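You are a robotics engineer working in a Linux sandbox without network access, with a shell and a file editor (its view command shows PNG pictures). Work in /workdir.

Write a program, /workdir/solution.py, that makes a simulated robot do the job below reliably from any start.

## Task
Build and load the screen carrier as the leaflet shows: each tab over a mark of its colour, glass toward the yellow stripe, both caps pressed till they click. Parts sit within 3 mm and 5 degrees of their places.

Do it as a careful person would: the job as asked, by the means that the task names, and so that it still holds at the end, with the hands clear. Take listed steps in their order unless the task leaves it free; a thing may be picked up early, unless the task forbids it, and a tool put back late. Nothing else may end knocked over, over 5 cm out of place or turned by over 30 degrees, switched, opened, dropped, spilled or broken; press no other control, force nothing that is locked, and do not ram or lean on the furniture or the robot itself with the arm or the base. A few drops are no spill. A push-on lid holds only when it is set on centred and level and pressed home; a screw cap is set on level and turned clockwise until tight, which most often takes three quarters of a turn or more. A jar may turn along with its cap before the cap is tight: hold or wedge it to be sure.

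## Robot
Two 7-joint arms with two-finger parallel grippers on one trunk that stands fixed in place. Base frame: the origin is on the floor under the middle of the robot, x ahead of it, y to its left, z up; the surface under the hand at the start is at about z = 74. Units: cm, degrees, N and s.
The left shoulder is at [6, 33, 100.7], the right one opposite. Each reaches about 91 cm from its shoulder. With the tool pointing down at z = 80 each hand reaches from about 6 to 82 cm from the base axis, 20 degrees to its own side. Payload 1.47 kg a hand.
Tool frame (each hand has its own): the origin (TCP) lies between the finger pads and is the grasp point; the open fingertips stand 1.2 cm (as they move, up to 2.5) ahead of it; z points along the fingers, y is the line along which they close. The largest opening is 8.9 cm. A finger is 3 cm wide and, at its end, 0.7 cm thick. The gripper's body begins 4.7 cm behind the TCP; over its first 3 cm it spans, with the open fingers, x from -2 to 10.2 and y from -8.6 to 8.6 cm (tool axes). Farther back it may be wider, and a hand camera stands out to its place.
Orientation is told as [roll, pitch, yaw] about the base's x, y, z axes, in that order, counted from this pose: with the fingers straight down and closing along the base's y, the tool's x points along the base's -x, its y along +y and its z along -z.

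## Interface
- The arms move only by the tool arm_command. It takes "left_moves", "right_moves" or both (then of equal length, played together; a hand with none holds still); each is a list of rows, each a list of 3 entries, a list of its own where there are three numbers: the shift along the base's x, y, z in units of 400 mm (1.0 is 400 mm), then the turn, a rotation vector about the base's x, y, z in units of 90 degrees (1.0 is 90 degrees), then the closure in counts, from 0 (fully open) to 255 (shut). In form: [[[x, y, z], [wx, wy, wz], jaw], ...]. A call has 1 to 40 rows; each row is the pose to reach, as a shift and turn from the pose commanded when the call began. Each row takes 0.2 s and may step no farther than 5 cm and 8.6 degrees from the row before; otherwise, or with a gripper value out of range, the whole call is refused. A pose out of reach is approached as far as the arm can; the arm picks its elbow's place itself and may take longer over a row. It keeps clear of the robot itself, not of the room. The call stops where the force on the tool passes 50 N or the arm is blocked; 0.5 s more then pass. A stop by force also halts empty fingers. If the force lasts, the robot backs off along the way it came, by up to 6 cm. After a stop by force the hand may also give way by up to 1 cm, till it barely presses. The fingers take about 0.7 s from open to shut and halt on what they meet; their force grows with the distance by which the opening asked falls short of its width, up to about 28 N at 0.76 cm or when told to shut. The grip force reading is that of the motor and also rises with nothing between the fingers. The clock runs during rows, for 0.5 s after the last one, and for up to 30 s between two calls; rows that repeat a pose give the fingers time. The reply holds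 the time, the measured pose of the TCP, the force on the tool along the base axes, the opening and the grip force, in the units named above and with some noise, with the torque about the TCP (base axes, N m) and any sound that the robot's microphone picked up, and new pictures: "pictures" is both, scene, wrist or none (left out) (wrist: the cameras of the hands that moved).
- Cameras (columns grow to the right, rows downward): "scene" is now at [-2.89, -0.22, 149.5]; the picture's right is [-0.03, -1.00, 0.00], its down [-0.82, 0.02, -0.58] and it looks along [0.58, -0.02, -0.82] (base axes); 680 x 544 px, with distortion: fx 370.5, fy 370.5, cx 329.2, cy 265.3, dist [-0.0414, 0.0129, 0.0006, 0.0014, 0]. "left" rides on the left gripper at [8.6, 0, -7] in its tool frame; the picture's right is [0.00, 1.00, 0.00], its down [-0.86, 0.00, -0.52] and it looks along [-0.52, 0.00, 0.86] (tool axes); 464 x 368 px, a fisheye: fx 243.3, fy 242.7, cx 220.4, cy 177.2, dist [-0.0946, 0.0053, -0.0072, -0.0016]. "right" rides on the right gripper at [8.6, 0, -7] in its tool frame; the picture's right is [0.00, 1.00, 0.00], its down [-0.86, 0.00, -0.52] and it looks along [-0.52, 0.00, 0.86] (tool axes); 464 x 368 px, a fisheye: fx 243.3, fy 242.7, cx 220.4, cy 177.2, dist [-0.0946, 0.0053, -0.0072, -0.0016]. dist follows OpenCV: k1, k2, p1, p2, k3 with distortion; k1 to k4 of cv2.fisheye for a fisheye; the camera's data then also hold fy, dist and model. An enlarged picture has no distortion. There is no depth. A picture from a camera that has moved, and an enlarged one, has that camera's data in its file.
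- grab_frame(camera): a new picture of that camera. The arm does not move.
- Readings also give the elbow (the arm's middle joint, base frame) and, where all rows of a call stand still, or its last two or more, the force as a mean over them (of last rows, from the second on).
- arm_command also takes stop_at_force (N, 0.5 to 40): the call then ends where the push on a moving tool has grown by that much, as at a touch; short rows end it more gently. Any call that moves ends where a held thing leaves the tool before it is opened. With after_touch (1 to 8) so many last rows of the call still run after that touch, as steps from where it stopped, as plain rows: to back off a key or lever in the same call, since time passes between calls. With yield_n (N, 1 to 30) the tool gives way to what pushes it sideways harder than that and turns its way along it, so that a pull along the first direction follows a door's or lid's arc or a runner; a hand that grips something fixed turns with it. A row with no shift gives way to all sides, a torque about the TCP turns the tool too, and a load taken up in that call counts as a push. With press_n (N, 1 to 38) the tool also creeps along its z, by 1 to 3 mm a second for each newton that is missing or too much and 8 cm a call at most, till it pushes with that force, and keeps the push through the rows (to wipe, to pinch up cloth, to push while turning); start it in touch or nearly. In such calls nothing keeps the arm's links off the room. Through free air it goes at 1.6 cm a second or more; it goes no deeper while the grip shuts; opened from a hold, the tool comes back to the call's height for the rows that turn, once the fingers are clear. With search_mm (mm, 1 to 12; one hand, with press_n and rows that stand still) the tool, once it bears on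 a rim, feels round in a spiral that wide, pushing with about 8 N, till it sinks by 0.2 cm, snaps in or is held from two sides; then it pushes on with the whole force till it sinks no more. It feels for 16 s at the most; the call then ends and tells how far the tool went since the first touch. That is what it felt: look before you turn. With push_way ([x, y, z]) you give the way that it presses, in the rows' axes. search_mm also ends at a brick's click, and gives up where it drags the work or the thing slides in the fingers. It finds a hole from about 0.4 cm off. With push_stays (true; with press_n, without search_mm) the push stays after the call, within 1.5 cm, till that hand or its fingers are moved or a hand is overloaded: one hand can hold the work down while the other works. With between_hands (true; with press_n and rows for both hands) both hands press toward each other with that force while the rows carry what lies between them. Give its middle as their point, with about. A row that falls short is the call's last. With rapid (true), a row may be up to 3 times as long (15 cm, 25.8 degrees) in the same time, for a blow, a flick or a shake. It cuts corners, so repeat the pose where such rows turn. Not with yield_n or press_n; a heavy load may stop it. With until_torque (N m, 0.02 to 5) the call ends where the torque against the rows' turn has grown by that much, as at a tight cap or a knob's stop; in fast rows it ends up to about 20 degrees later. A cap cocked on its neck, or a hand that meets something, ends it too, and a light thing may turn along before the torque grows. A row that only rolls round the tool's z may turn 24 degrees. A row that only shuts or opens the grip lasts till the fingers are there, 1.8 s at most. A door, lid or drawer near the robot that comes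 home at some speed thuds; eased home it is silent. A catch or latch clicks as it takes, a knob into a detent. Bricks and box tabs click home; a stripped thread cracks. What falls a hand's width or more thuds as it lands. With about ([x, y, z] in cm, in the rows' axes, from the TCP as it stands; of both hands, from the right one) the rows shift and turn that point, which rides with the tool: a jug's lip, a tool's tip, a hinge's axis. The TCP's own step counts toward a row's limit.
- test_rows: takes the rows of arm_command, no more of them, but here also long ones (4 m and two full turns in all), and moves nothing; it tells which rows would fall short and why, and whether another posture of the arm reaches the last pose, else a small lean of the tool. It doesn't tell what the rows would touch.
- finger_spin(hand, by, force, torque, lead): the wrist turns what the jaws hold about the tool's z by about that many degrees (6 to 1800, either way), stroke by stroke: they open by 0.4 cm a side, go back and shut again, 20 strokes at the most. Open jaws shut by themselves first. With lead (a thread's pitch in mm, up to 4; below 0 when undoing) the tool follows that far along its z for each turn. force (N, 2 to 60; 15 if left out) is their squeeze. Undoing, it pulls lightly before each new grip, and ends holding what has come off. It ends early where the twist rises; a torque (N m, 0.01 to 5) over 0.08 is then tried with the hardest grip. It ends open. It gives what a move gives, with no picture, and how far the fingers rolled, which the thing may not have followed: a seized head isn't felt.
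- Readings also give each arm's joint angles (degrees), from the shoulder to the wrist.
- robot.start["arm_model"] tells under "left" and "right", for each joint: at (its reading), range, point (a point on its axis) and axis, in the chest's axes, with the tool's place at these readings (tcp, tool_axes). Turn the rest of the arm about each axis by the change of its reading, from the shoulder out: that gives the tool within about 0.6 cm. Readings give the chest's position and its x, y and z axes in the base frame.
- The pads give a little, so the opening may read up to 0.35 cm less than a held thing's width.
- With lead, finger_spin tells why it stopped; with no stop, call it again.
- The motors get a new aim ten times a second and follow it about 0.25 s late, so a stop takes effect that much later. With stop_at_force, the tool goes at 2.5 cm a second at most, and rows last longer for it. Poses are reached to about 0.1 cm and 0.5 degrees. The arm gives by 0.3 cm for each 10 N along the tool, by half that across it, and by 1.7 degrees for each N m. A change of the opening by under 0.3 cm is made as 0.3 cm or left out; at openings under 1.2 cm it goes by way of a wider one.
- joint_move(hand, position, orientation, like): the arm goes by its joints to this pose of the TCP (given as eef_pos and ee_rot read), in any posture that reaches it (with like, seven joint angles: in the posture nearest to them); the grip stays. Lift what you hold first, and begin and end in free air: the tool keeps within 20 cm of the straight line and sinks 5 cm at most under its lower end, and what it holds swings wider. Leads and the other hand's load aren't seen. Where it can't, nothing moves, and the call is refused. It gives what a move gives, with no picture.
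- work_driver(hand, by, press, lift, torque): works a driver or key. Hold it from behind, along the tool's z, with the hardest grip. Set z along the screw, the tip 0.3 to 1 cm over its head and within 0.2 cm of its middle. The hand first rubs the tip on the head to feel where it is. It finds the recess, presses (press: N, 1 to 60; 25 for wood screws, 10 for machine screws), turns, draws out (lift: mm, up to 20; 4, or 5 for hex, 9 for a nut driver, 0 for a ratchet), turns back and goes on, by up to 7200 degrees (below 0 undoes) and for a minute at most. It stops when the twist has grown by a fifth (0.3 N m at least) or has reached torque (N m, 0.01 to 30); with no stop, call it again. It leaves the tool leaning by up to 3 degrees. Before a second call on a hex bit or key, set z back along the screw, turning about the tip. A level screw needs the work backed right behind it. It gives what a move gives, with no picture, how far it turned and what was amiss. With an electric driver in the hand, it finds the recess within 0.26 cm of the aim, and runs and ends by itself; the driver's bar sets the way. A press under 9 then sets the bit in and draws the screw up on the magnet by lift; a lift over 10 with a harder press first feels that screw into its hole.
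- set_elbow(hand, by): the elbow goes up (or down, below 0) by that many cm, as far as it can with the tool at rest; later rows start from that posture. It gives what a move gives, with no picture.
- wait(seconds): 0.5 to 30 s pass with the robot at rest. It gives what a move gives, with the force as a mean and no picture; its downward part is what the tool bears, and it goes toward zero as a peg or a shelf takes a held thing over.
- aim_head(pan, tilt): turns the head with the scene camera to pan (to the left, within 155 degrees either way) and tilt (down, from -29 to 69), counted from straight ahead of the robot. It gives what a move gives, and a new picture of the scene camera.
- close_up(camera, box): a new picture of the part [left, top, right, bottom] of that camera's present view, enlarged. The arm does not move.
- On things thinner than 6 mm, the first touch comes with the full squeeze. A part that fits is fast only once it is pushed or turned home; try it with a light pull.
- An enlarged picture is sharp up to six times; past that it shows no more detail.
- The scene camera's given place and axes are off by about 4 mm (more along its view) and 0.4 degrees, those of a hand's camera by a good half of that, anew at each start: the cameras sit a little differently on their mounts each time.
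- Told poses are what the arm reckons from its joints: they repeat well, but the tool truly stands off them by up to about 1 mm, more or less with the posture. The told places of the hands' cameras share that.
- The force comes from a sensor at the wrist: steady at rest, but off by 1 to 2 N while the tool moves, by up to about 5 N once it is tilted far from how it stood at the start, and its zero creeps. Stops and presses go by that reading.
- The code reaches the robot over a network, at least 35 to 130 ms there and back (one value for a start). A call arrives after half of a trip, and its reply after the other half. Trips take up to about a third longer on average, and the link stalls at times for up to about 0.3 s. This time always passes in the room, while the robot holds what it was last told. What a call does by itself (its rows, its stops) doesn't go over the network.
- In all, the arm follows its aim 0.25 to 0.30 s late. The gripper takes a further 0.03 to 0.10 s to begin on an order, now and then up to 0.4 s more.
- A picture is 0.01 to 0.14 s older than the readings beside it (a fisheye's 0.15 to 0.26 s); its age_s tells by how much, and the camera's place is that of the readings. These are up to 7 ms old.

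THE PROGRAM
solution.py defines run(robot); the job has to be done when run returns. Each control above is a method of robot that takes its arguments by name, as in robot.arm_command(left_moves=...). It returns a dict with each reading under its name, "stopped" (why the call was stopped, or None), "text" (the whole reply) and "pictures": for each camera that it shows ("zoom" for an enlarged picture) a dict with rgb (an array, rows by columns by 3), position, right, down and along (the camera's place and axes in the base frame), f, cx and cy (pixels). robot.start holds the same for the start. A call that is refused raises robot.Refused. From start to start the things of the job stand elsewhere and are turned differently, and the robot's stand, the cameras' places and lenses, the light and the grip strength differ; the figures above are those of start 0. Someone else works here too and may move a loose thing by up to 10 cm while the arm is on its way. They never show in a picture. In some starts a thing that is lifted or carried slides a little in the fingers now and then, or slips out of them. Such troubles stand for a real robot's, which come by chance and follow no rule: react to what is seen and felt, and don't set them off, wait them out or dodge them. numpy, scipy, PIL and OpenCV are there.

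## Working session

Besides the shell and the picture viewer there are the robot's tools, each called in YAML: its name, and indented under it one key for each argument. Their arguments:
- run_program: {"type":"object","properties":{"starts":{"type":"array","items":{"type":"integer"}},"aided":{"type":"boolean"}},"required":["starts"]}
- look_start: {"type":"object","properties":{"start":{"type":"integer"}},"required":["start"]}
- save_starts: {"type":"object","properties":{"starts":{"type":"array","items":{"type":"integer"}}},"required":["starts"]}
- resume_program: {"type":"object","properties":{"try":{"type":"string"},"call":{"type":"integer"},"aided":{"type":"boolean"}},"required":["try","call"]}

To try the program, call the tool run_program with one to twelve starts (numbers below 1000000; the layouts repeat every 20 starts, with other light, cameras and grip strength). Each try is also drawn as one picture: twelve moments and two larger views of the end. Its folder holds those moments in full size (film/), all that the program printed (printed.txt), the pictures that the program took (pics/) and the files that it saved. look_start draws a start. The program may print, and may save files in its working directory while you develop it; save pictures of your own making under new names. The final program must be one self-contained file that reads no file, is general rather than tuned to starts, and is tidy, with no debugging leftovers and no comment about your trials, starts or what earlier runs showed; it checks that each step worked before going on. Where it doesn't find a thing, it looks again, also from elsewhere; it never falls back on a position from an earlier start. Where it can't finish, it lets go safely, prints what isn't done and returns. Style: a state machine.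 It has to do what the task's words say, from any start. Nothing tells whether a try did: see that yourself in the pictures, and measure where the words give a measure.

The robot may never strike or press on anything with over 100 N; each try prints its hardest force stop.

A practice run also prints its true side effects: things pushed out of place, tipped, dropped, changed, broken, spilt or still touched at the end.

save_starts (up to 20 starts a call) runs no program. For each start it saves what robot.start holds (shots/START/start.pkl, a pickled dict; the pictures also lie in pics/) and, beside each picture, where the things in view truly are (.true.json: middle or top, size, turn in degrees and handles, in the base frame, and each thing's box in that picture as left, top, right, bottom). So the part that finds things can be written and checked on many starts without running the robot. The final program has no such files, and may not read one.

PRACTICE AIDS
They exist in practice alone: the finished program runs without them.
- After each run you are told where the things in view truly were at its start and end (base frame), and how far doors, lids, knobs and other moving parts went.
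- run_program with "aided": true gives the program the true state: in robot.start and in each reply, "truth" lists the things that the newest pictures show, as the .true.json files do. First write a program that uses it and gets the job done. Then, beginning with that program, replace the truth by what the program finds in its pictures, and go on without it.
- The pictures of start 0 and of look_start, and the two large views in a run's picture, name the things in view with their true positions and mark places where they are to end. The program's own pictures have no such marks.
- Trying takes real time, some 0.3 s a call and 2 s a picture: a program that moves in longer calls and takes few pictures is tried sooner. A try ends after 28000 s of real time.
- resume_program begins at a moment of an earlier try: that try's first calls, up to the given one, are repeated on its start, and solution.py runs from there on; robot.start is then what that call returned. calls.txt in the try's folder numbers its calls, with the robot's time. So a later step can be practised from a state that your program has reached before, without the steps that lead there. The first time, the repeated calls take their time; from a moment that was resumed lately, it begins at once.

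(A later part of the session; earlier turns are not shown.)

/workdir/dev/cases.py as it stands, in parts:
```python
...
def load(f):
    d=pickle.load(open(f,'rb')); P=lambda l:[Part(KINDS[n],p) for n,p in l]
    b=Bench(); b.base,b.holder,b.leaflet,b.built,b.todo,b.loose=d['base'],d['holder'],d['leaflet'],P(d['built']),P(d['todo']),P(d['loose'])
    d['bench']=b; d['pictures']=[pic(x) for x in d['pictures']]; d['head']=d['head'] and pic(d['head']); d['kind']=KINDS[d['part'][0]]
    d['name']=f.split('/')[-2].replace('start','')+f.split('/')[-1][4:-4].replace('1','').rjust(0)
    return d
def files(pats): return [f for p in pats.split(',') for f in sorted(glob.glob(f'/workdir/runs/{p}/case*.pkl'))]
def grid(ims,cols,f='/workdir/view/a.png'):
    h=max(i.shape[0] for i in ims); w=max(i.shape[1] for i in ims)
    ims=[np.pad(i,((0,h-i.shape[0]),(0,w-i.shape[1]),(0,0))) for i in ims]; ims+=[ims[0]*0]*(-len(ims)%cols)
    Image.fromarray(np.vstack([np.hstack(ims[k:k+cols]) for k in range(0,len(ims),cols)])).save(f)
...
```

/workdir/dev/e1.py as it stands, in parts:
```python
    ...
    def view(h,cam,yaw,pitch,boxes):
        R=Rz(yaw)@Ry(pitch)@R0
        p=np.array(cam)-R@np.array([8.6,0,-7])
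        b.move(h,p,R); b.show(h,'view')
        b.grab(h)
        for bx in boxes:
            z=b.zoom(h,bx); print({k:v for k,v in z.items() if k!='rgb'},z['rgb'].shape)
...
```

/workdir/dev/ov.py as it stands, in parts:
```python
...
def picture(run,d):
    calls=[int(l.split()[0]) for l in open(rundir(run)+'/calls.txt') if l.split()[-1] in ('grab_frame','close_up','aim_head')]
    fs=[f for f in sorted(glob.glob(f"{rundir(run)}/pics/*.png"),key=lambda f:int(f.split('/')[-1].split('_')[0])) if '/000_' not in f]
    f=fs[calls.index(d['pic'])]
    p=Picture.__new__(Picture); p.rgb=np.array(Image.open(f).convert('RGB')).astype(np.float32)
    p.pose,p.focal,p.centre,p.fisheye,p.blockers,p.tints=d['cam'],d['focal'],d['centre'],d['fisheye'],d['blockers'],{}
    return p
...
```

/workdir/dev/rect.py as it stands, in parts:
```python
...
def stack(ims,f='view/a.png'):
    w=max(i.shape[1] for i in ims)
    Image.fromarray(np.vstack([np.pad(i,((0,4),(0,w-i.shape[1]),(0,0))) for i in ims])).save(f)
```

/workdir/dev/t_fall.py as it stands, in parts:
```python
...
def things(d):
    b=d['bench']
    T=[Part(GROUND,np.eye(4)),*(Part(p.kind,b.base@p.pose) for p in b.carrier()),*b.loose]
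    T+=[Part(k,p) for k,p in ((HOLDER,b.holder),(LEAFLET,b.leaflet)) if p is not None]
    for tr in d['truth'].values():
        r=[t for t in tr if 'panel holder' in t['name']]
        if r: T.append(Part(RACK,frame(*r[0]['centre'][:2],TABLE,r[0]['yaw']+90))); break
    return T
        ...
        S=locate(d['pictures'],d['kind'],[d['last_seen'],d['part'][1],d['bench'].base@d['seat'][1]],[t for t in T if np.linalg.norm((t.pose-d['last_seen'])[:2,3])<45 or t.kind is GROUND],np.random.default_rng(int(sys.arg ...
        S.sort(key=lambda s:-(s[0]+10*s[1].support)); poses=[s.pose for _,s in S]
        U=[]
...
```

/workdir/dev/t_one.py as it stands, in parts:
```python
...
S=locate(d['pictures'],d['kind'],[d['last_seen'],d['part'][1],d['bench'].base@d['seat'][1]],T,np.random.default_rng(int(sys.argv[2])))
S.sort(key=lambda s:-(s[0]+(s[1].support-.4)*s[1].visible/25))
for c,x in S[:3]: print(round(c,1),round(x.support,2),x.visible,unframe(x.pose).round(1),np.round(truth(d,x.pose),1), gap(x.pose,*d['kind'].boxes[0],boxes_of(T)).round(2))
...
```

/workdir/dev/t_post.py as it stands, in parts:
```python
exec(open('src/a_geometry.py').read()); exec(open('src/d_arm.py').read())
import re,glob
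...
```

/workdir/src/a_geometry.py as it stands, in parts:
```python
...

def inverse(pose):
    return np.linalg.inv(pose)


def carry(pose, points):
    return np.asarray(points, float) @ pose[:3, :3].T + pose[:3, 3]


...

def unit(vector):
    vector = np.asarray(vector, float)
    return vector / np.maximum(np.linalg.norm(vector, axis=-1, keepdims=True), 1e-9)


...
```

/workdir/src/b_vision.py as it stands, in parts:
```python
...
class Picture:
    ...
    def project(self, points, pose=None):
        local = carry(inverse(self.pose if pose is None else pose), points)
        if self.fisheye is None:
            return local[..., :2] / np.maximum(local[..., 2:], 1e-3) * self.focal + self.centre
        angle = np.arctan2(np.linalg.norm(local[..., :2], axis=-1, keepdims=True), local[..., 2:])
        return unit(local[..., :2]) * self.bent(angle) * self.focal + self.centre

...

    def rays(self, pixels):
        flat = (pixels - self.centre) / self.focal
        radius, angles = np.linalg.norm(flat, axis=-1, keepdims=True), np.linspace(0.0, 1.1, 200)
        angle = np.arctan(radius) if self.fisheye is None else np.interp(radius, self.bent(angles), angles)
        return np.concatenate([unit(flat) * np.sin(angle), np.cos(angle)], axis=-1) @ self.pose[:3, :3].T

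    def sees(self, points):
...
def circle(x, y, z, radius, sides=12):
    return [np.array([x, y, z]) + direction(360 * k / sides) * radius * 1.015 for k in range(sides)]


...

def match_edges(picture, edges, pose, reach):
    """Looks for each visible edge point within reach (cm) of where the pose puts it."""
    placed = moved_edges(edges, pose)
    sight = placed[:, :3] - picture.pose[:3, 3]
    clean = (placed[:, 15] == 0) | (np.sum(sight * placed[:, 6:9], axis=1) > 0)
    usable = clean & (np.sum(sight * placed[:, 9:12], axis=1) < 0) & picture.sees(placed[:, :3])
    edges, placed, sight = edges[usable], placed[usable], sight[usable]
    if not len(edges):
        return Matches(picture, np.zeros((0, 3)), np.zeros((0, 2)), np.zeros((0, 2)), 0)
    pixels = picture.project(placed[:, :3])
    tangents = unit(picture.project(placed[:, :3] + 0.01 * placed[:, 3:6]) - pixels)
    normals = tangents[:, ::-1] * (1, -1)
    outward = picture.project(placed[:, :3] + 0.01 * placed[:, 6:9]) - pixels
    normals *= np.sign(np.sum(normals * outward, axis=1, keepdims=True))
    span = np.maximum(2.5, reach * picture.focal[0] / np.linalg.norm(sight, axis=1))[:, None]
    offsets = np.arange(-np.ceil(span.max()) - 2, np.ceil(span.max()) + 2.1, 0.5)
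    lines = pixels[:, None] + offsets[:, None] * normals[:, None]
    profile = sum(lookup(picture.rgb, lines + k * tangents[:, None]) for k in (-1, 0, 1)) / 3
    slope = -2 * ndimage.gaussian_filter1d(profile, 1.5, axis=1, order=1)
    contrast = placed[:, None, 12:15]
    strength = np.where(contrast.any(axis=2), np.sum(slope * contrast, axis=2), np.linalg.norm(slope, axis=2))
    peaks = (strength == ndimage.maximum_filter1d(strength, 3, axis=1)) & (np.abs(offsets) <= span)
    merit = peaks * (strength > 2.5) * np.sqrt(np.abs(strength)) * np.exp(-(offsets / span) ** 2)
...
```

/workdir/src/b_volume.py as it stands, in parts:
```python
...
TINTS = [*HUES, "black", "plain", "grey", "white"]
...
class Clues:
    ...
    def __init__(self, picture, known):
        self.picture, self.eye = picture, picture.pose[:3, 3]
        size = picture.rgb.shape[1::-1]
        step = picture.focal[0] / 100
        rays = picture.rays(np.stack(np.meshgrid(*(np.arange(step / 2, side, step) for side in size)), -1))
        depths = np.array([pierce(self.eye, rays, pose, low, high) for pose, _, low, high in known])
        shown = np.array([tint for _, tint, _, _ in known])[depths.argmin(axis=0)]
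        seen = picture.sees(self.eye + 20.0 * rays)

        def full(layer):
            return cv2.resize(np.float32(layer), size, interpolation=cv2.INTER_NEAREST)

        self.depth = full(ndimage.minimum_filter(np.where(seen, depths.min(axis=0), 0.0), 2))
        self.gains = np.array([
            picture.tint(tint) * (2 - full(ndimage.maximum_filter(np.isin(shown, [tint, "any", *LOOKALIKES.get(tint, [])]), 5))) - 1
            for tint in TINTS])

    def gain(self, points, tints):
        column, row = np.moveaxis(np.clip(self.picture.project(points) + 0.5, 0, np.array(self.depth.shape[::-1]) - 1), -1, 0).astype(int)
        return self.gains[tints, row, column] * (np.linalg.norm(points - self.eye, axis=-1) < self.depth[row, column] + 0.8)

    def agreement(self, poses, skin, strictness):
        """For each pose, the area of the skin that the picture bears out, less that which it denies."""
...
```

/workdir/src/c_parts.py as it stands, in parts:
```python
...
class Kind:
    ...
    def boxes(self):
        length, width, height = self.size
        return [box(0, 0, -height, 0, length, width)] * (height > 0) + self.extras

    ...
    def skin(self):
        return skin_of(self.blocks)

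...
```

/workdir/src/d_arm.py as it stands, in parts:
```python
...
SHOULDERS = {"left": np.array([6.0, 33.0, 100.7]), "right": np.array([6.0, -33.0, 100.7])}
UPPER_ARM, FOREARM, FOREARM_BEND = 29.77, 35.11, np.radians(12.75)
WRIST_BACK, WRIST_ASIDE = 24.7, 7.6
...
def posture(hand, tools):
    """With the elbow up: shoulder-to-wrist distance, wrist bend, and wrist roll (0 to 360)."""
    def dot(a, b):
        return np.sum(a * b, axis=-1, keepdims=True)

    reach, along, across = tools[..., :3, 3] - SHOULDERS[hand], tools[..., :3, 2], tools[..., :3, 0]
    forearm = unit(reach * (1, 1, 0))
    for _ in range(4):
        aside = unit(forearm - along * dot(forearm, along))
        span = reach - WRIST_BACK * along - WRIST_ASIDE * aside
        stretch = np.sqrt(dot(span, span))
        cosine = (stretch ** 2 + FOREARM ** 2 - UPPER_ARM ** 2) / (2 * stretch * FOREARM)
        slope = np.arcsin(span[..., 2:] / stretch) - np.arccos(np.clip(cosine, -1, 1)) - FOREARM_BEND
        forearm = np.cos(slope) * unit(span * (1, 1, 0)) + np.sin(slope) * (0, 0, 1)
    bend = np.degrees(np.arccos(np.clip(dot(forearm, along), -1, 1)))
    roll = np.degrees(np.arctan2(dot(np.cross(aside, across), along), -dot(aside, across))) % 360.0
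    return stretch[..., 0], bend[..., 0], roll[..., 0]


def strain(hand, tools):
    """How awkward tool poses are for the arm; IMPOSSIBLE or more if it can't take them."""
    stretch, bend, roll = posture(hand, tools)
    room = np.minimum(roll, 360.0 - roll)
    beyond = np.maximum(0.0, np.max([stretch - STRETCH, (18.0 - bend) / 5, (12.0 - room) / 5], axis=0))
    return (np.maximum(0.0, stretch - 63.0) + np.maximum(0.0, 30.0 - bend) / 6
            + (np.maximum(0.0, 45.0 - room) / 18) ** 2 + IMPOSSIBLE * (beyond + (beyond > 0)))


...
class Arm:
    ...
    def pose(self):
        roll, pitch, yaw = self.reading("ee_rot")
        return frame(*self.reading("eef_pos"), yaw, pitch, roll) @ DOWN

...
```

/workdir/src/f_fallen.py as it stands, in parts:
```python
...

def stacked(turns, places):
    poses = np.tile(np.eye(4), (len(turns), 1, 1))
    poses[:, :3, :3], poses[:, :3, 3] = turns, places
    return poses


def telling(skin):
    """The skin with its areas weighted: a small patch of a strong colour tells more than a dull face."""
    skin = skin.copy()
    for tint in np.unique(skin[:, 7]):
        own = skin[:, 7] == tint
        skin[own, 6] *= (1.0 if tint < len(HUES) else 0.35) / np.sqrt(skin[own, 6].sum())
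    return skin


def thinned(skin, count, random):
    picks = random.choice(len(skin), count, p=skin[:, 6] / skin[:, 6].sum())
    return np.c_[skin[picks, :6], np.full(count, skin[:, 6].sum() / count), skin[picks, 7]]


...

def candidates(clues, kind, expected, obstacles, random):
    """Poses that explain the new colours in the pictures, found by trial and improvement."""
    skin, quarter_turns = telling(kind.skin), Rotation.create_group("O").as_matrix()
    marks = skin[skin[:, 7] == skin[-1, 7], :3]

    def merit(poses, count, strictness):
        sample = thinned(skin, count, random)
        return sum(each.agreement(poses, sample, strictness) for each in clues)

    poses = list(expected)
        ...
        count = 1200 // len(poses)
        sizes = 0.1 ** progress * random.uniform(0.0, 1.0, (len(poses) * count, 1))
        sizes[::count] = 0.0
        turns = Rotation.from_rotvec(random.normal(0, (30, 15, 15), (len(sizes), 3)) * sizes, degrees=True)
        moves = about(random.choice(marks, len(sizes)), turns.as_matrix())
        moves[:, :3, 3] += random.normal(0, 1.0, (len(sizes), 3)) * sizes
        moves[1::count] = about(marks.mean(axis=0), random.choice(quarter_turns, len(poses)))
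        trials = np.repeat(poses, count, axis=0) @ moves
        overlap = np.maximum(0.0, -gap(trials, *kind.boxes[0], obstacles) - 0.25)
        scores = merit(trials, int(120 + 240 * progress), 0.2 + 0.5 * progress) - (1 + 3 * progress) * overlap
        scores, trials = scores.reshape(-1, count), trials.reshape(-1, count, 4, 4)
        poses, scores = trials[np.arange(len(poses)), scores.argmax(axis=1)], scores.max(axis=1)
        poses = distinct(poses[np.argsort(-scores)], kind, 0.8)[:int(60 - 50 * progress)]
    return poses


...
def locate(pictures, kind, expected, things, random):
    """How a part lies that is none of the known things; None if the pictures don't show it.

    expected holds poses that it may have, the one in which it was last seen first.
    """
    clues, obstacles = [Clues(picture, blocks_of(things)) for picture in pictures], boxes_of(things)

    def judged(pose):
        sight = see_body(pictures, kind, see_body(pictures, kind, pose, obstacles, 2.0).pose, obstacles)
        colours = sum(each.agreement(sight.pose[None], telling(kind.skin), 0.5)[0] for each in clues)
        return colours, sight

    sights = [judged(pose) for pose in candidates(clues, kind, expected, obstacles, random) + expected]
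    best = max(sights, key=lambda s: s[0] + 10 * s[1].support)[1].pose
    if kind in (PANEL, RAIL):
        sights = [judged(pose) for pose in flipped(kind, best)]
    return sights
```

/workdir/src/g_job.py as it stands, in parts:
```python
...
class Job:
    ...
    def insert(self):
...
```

View /workdir/view/a.png

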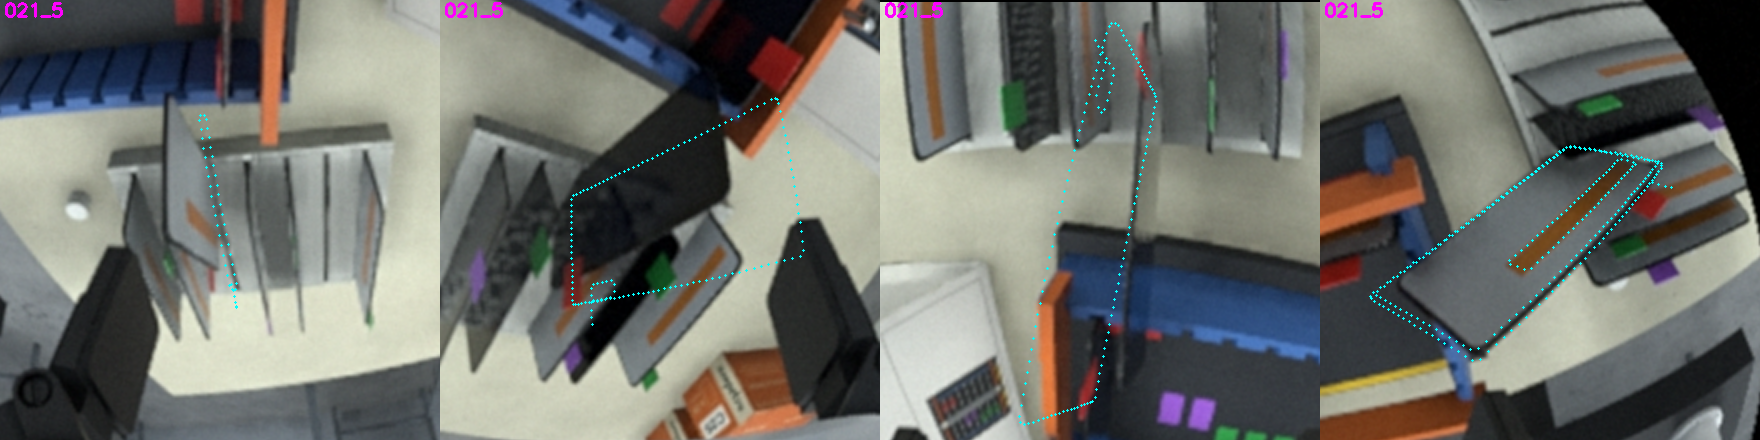

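```bash
cd /workdir && python - <<'E'
p='src/f_fallen.py'; s=open(p).read()
s=s.replace('''        overlap = np.maximum(0.0, -gap(trials, *kind.boxes[0], obstacles) - 0.25)
        scores = merit(trials, int(120 + 240 * progress), 0.2 + 0.5 * progress) - (1 + 3 * progress) * overlap
''','''        scores = merit(trials, int(120 + 240 * progress), 0.2 + 0.5 * progress)
''').replace('expected, obstacles, random)','expected, random)').replace('1200 //','1500 //')
s=s.replace("key=lambda s: s[0] + 10 * s[1].support","key=lambda s: s[0] + (s[1].support - 0.4) * s[1].visible / 25")
open(p,'w').write(s)
p='dev/t_fall.py'; s=open(p).read()
s=s.replace("-(s[0]+10*s[1].support)","-(s[0]+(s[1].support-.4)*s[1].visible/25)").replace("U[:3]","U[:2]")
open(p,'w').write(s)
E
export OMP_NUM_THREADS=1 OPENBLAS_NUM_THREADS=1; (python dev/t_fall.py '021_start*' view/b.png 3 > /tmp/b.txt 2>&1 &  python dev/t_fall.py '021_start*' view/a.png 2; wait; cat /tmp/b.txt)
```

```text
021_0 green screen 15s tilt 89 12.8 s0.64/1134 e0.15 0 | 8.4 s0.48/1117 e1.47 0
021_1 red screen 15s tilt 0 5.3 s0.72/690 e0.18 -2 | 2.0 s0.35/406 e2.21 -54
021_13 purple screen 15s tilt 73 7.2 s0.33/388 e0.97 3 | 6.9 s0.26/372 e0.89 -3
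021_15 purple screen 15s tilt 24 3.3 s0.74/451 e0.36 0 | 2.9 s0.44/285 e1.95 -8
021_17 green screen 15s tilt 37 7.4 s0.70/279 e0.13 -2 | 1.2 s0.26/47 e17.73 -53
021_18 green screen 15s tilt 0 6.5 s0.72/856 e0.09 -1 | 2.8 s0.29/297 e2.55 -26
021_2 purple screen 15s tilt 5 2.6 s0.73/550 e0.26 1 | 2.6 s0.70/374 e0.23 1
021_5 red screen 14s tilt 30 3.7 s0.70/743 e0.04 0 | 1.5 s0.20/176 e8.71 5
021_6 red screen 13s tilt 43 6.0 s0.72/378 e0.18 1 | 6.1 s0.65/312 e0.09 -2
021_9 green screen 15s tilt 66 0.5 s0.30/148 e7.80 29 | 0.9 s0.23/189 e8.85 4
021_0 green screen 15s tilt 89 12.8 s0.64/1134 e0.15 0 | 6.8 s0.51/979 e1.73 0
021_1 red screen 15s tilt 0 5.3 s0.72/685 e0.18 -2 | 2.3 s0.38/385 e1.92 -49
021_13 purple screen 15s tilt 73 7.0 s0.27/411 e0.89 5 | 7.1 s0.25/381 e1.45 1
021_15 purple screen 15s tilt 24 3.3 s0.74/451 e0.36 0 | 2.9 s0.44/292 e1.96 -8
021_17 green screen 15s tilt 37 7.2 s0.69/403 e0.12 1 | 7.2 s0.39/299 e0.63 -14
021_18 green screen 15s tilt 0 6.5 s0.72/842 e0.09 -1 | 1.6 s0.54/80 e32.79 -132
021_2 purple screen 15s tilt 5 2.6 s0.73/549 e0.26 1 | 2.4 s0.33/76 e2.60 -21
021_5 red screen 15s tilt 30 3.7 s0.70/768 e0.05 0 | 2.0 s0.35/700 e1.55 7
021_6 red screen 13s tilt 43 6.1 s0.60/330 e0.03 -1 | 6.1 s0.79/155 e0.47 0
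021_9 green screen 15s tilt 66 0.6 s0.37/295 e2.59 4 | 0.9 s0.24/180 e7.38 14
```

```bash
cd /workdir && python - <<'E'
p='src/a_geometry.py'; s=open(p).read()
s=s.replace('''def unit(vector):
    vector = np.asarray(vector, float)
    return vector / np.maximum(np.linalg.norm(vector, axis=-1, keepdims=True), 1e-9)
''','''def dot(one, other):
    return np.einsum("...i,...i", one, other)


def norm(vector):
    return np.sqrt(dot(vector, vector))


def unit(vector):
    vector = np.asarray(vector, float)
    return vector / np.maximum(norm(vector), 1e-9)[..., None]
''')
s=s.replace('''def inverse(pose):''','''def stacked(turns, places):
    """Many poses at once."""
    poses = np.tile(np.eye(4), (len(turns), 1, 1))
    poses[:, :3, :3], poses[:, :3, 3] = turns, places
    return poses


def inverse(pose):''')
s=s.replace('''    return np.asarray(points, float) @ pose[:3, :3].T + pose[:3, 3]
''','''    """The points, moved by the pose; by each pose, if there are several."""
    return turned(pose, points) + (pose[:3, 3] if pose.ndim == 2 else pose[..., None, :3, 3])


def turned(pose, vectors):
    return np.asarray(vectors, float) @ np.swapaxes(pose[..., :3, :3], -1, -2).copy()
''')
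open(p,'w').write(s)

p='src/b_vision.py'; s=open(p).read()
old=s[s.index('        local = carry(inverse(self.pose if'):s.index('    def rays(')]
s=s.replace(old,'''        x, y, z = np.moveaxis(carry(inverse(self.pose if pose is None else pose), points), -1, 0)
        radius = np.sqrt(x * x + y * y) + 1e-9
        scale = 1 / np.maximum(z, 1e-3) if self.fisheye is None else self.bent(np.arctan2(radius, z)) / radius
        return np.stack([x * scale * self.focal[0] + self.centre[0], y * scale * self.focal[1] + self.centre[1]], -1)

    def bent(self, angle):
        return angle * np.polyval([*self.fisheye[::-1], 1.0], angle * angle)

''')
s=s.replace('''def match_edges(''','''def clean(edges, eye):
    """Which edge points have their face toward the eye, and no wall in sight to be taken for them."""
    sight = edges[..., :3] - eye
    return (dot(sight, edges[..., 9:12]) < 0) & (dot(sight, edges[..., 6:9]) * edges[..., 15] >= 0)


def match_edges(''')
s=s.replace('''    sight = placed[:, :3] - picture.pose[:3, 3]
    clean = (placed[:, 15] == 0) | (np.sum(sight * placed[:, 6:9], axis=1) > 0)
    usable = clean & (np.sum(sight * placed[:, 9:12], axis=1) < 0) & picture.sees(placed[:, :3])
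    edges, placed, sight = edges[usable], placed[usable], sight[usable]
''','''    usable = clean(placed, picture.pose[:3, 3]) & picture.sees(placed[:, :3])
    edges, placed = edges[usable], placed[usable]
''').replace("np.linalg.norm(sight, axis=1))[:, None]","norm(placed[:, :3] - picture.pose[:3, 3]))[:, None]")
s=s.replace('''def clean(edges, eye):''','''def clean(edges, eye):''').replace('''    sight = edges[..., :3] - eye
    return (dot(sight, edges[..., 9:12]) < 0) & (dot(sight, edges[..., 6:9]) * edges[..., 15] >= 0)''','''    sight = edges[:, :3] - eye
    return (dot(sight, edges[:, 9:12]) < 0) & (dot(sight, edges[:, 6:9]) * edges[:, 15] >= 0)''')
open(p,'w').write(s)

p='src/b_volume.py'; s=open(p).read()
s=s[:s.index('    def gain(self')]+'''        logs = cv2.GaussianBlur(np.log(picture.rgb + 25), (0, 0), 0.8)
        slopes = np.gradient(logs, axis=1) + 1j * np.gradient(logs, axis=0)
        grain = np.sum(slopes ** 2, axis=2) / (np.sum(np.abs(slopes) ** 2, axis=2) + 0.003)
        self.grain = ndimage.gaussian_filter(grain, 1.2)    # each edge's normal, with its angle doubled

    def find(self, points):
        """The points' pixels, their rows and columns, and whether they are in open view."""
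        pixels = self.picture.project(points)
        cells = tuple(np.clip(pixels[..., 1 - k] + 0.5, 0, self.depth.shape[k] - 1).astype(int) for k in (0, 1))
        return pixels, cells, norm(points - self.eye) < self.depth[cells] + 0.8

    def gain(self, points, tints):
        _, cells, in_view = self.find(points)
        return self.gains[(tints, *cells)] * in_view

    def colours(self, poses, skin, strictness):
        """For each pose, the area of the skin that the picture bears out, less that which it denies."""
        facing = np.maximum(0.0, dot(unit(carry(inverse(poses), [self.eye]) - skin[:, :3]), skin[:, 3:6]))
        gains = self.gain(carry(poses, skin[:, :3]), skin[:, 7].astype(int))
        return (np.maximum(-strictness, gains) * facing) @ skin[:, 6]

    def lines(self, poses, edges):
        """For each pose, the share of the edges that run along edges of the picture."""
        pixels, cells, in_view = self.find(carry(poses, edges[:, :3]))
        along = unit(self.picture.project(carry(poses, edges[:, :3] + 0.1 * edges[:, 3:6])) - pixels) @ (1, -1j)
        usable = clean(edges, carry(inverse(poses), [self.eye])) & in_view
        return np.mean(-(self.grain[cells] * along ** 2).real * usable, axis=1)


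'''
s=s.replace("for tint in TINTS])\n\n        logs","for tint in TINTS])\n        logs")
open(p,'w').write(s)
p='src/b_vision.py'; s=open(p).read()
s=s.replace('''    sight = edges[:, :3] - eye
''','''    sight = edges[:, :3] - eye
''')
open(p,'w').write(s)

p='src/f_fallen.py'; s=open(p).read()
s=s[:s.index('def stacked')]+s[s.index('def telling'):]
s=s.replace('''        sample = thinned(skin, count, random)
        return sum(each.agreement(poses, sample, strictness) for each in clues)
''','''        patches, edges = thinned(skin, count, random), random.choice(kind.contour, count)
        return sum(each.colours(poses, patches, strictness) + LINE_WEIGHT * len(kind.contour) * each.lines(poses, edges)
                   for each in clues)
''').replace('each.agreement','each.colours').replace('int(120 + 240 * progress)','int(100 + 150 * progress)').replace('def telling','LINE_WEIGHT = 0.03\n\n\ndef telling')
open(p,'w').write(s)
p='src/d_arm.py'; s=open(p).read()
old=s[s.index('    def dot(a, b):'):s.index('def strain')]
s=s.replace(old,'''    reach, along, across = tools[..., :3, 3] - SHOULDERS[hand], tools[..., :3, 2], tools[..., :3, 0]
    forearm = unit(reach * (1, 1, 0))
    for _ in range(4):
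        aside = unit(forearm - along * dot(forearm, along)[..., None])
        span = reach - WRIST_BACK * along - WRIST_ASIDE * aside
        stretch = norm(span)
        cosine = (stretch ** 2 + FOREARM ** 2 - UPPER_ARM ** 2) / (2 * stretch * FOREARM)
        slope = (np.arcsin(span[..., 2] / stretch) - np.arccos(np.clip(cosine, -1, 1)) - FOREARM_BEND)[..., None]
        forearm = np.cos(slope) * unit(span * (1, 1, 0)) + np.sin(slope) * (0, 0, 1)
    bend = np.degrees(np.arccos(np.clip(dot(forearm, along), -1, 1)))
    roll = np.degrees(np.arctan2(dot(np.cross(aside, across), along), -dot(aside, across))) % 360.0
    return stretch, bend, roll


''')
open(p,'w').write(s)
E
export OMP_NUM_THREADS=1 OPENBLAS_NUM_THREADS=1; (python dev/t_fall.py '021_start*' view/b.png 3 > /tmp/b.txt 2>&1 &  python dev/t_fall.py '021_start*' view/a.png 2; wait; cat /tmp/b.txt)
```

```text
021_0 green screen 12s tilt 89 12.8 s0.64/1127 e0.15 0 | -2.8 s0.29/323 e8.34 87
021_1 red screen 12s tilt 0 5.3 s0.72/690 e0.18 -2 | 1.8 s0.46/318 e1.59 -34
021_13 purple screen 15s tilt 73 6.3 s0.76/446 e0.21 1 | 7.1 s0.32/386 e1.25 3
021_15 purple screen 15s tilt 24 3.3 s0.74/454 e0.36 0 | 2.1 s0.40/405 e1.77 -18
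021_17 green screen 15s tilt 37 7.2 s0.74/395 e0.13 1 | 7.1 s0.75/247 e0.30 0
021_18 green screen 14s tilt 0 6.5 s0.72/856 e0.09 -1 | 2.3 s0.56/524 e1.61 -30
021_2 purple screen 13s tilt 5 2.6 s0.73/550 e0.26 1 | 2.4 s0.27/582 e1.06 -15
021_5 red screen 14s tilt 30 3.7 s0.70/769 e0.05 0 | 0.9 s0.29/360 e5.25 -17
021_6 red screen 12s tilt 43 6.0 s0.73/375 e0.18 1 | -0.6 s0.41/243 e26.04 -10
021_9 green screen 14s tilt 66 0.6 s0.54/484 e0.12 1 | 0.5 s0.38/437 e0.12 7
021_0 green screen 11s tilt 89 12.8 s0.64/1134 e0.15 0 | 3.7 s0.52/887 e2.97 0
021_1 red screen 10s tilt 0 5.3 s0.72/690 e0.18 -2 | 1.9 s0.32/394 e1.36 -29
021_13 purple screen 13s tilt 73 6.3 s0.75/451 e0.21 1 | 7.1 s0.28/362 e1.88 3
021_15 purple screen 14s tilt 24 3.3 s0.75/451 e0.36 0 | 2.1 s0.41/406 e1.78 -17
021_17 green screen 14s tilt 37 7.2 s0.70/422 e0.14 1 | 7.1 s0.78/248 e0.18 1
021_18 green screen 13s tilt 0 6.5 s0.72/856 e0.09 -1 | 2.4 s0.60/481 e1.61 -30
021_2 purple screen 13s tilt 5 2.7 s0.73/551 e0.26 1 | 2.4 s0.40/556 e1.21 -19
021_5 red screen 13s tilt 30 3.7 s0.71/752 e0.05 0 | -1.0 s0.22/241 e10.84 27
021_6 red screen 14s tilt 43 6.0 s0.73/376 e0.18 1 | 4.0 s0.40/366 e1.56 -29
021_9 green screen 13s tilt 66 0.6 s0.54/480 e0.13 1 | 0.6 s0.32/452 e11.07 -94
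```

```bash
cd /workdir && cat > dev/t_rect.py <<'E'
import sys; sys.path.insert(0,'/workdir/dev')
from t_fall import *
ims=[]
for n,y in (('021_start0',-0.16),('021_start15',0.19),('021_start6',0.19),('020_start2',0.55),('020_start13',0.55),('020_start0',0.4)):
    d=load(files(n)[0]); T=things(d)
    S=locate(d['pictures'],d['kind'],[d['last_seen'],d['part'][1],d['bench'].base@d['seat'][1]],T,np.random.default_rng(0))
    pose=max(S,key=lambda s:(s[0]+(s[1].support-.4)*s[1].visible/25))[1].pose
    if n=='020_start0' and pose[2,1]<0: y=-y
    k=max(range(4),key=lambda k:np.sign(y)*unit(d['pictures'][k].pose[:3,3]-pose[:3,3])@pose[:3,1]); p=d['pictures'][k]
    xs,zs=np.arange(-11,11,1/36),np.arange(2.5,-8,-1/36)
    g=np.stack([*np.meshgrid(xs,zs)],-1); g=np.dstack([g[...,0],0*g[...,0]+y,g[...,1]])
    im=cv2.remap(p.rgb,*np.float32(np.moveaxis(p.project(carry(pose,g)),-1,0)),cv2.INTER_CUBIC); im=(255*(np.clip(im,0,255)/255)**0.7).astype(np.uint8)
    e=d['kind'].contour; e=e[np.abs(e[:,10])>.5]; e=e[np.sign(e[:,10])==np.sign(y)]
    for q in e: cv2.circle(im,(int((q[0]+11)*36),int((2.5-q[2])*36)),1,(0,255,255),-1)
    ims.append(im)
grid(ims,2)
E
python dev/t_rect.py
```

```text
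(no output)
```

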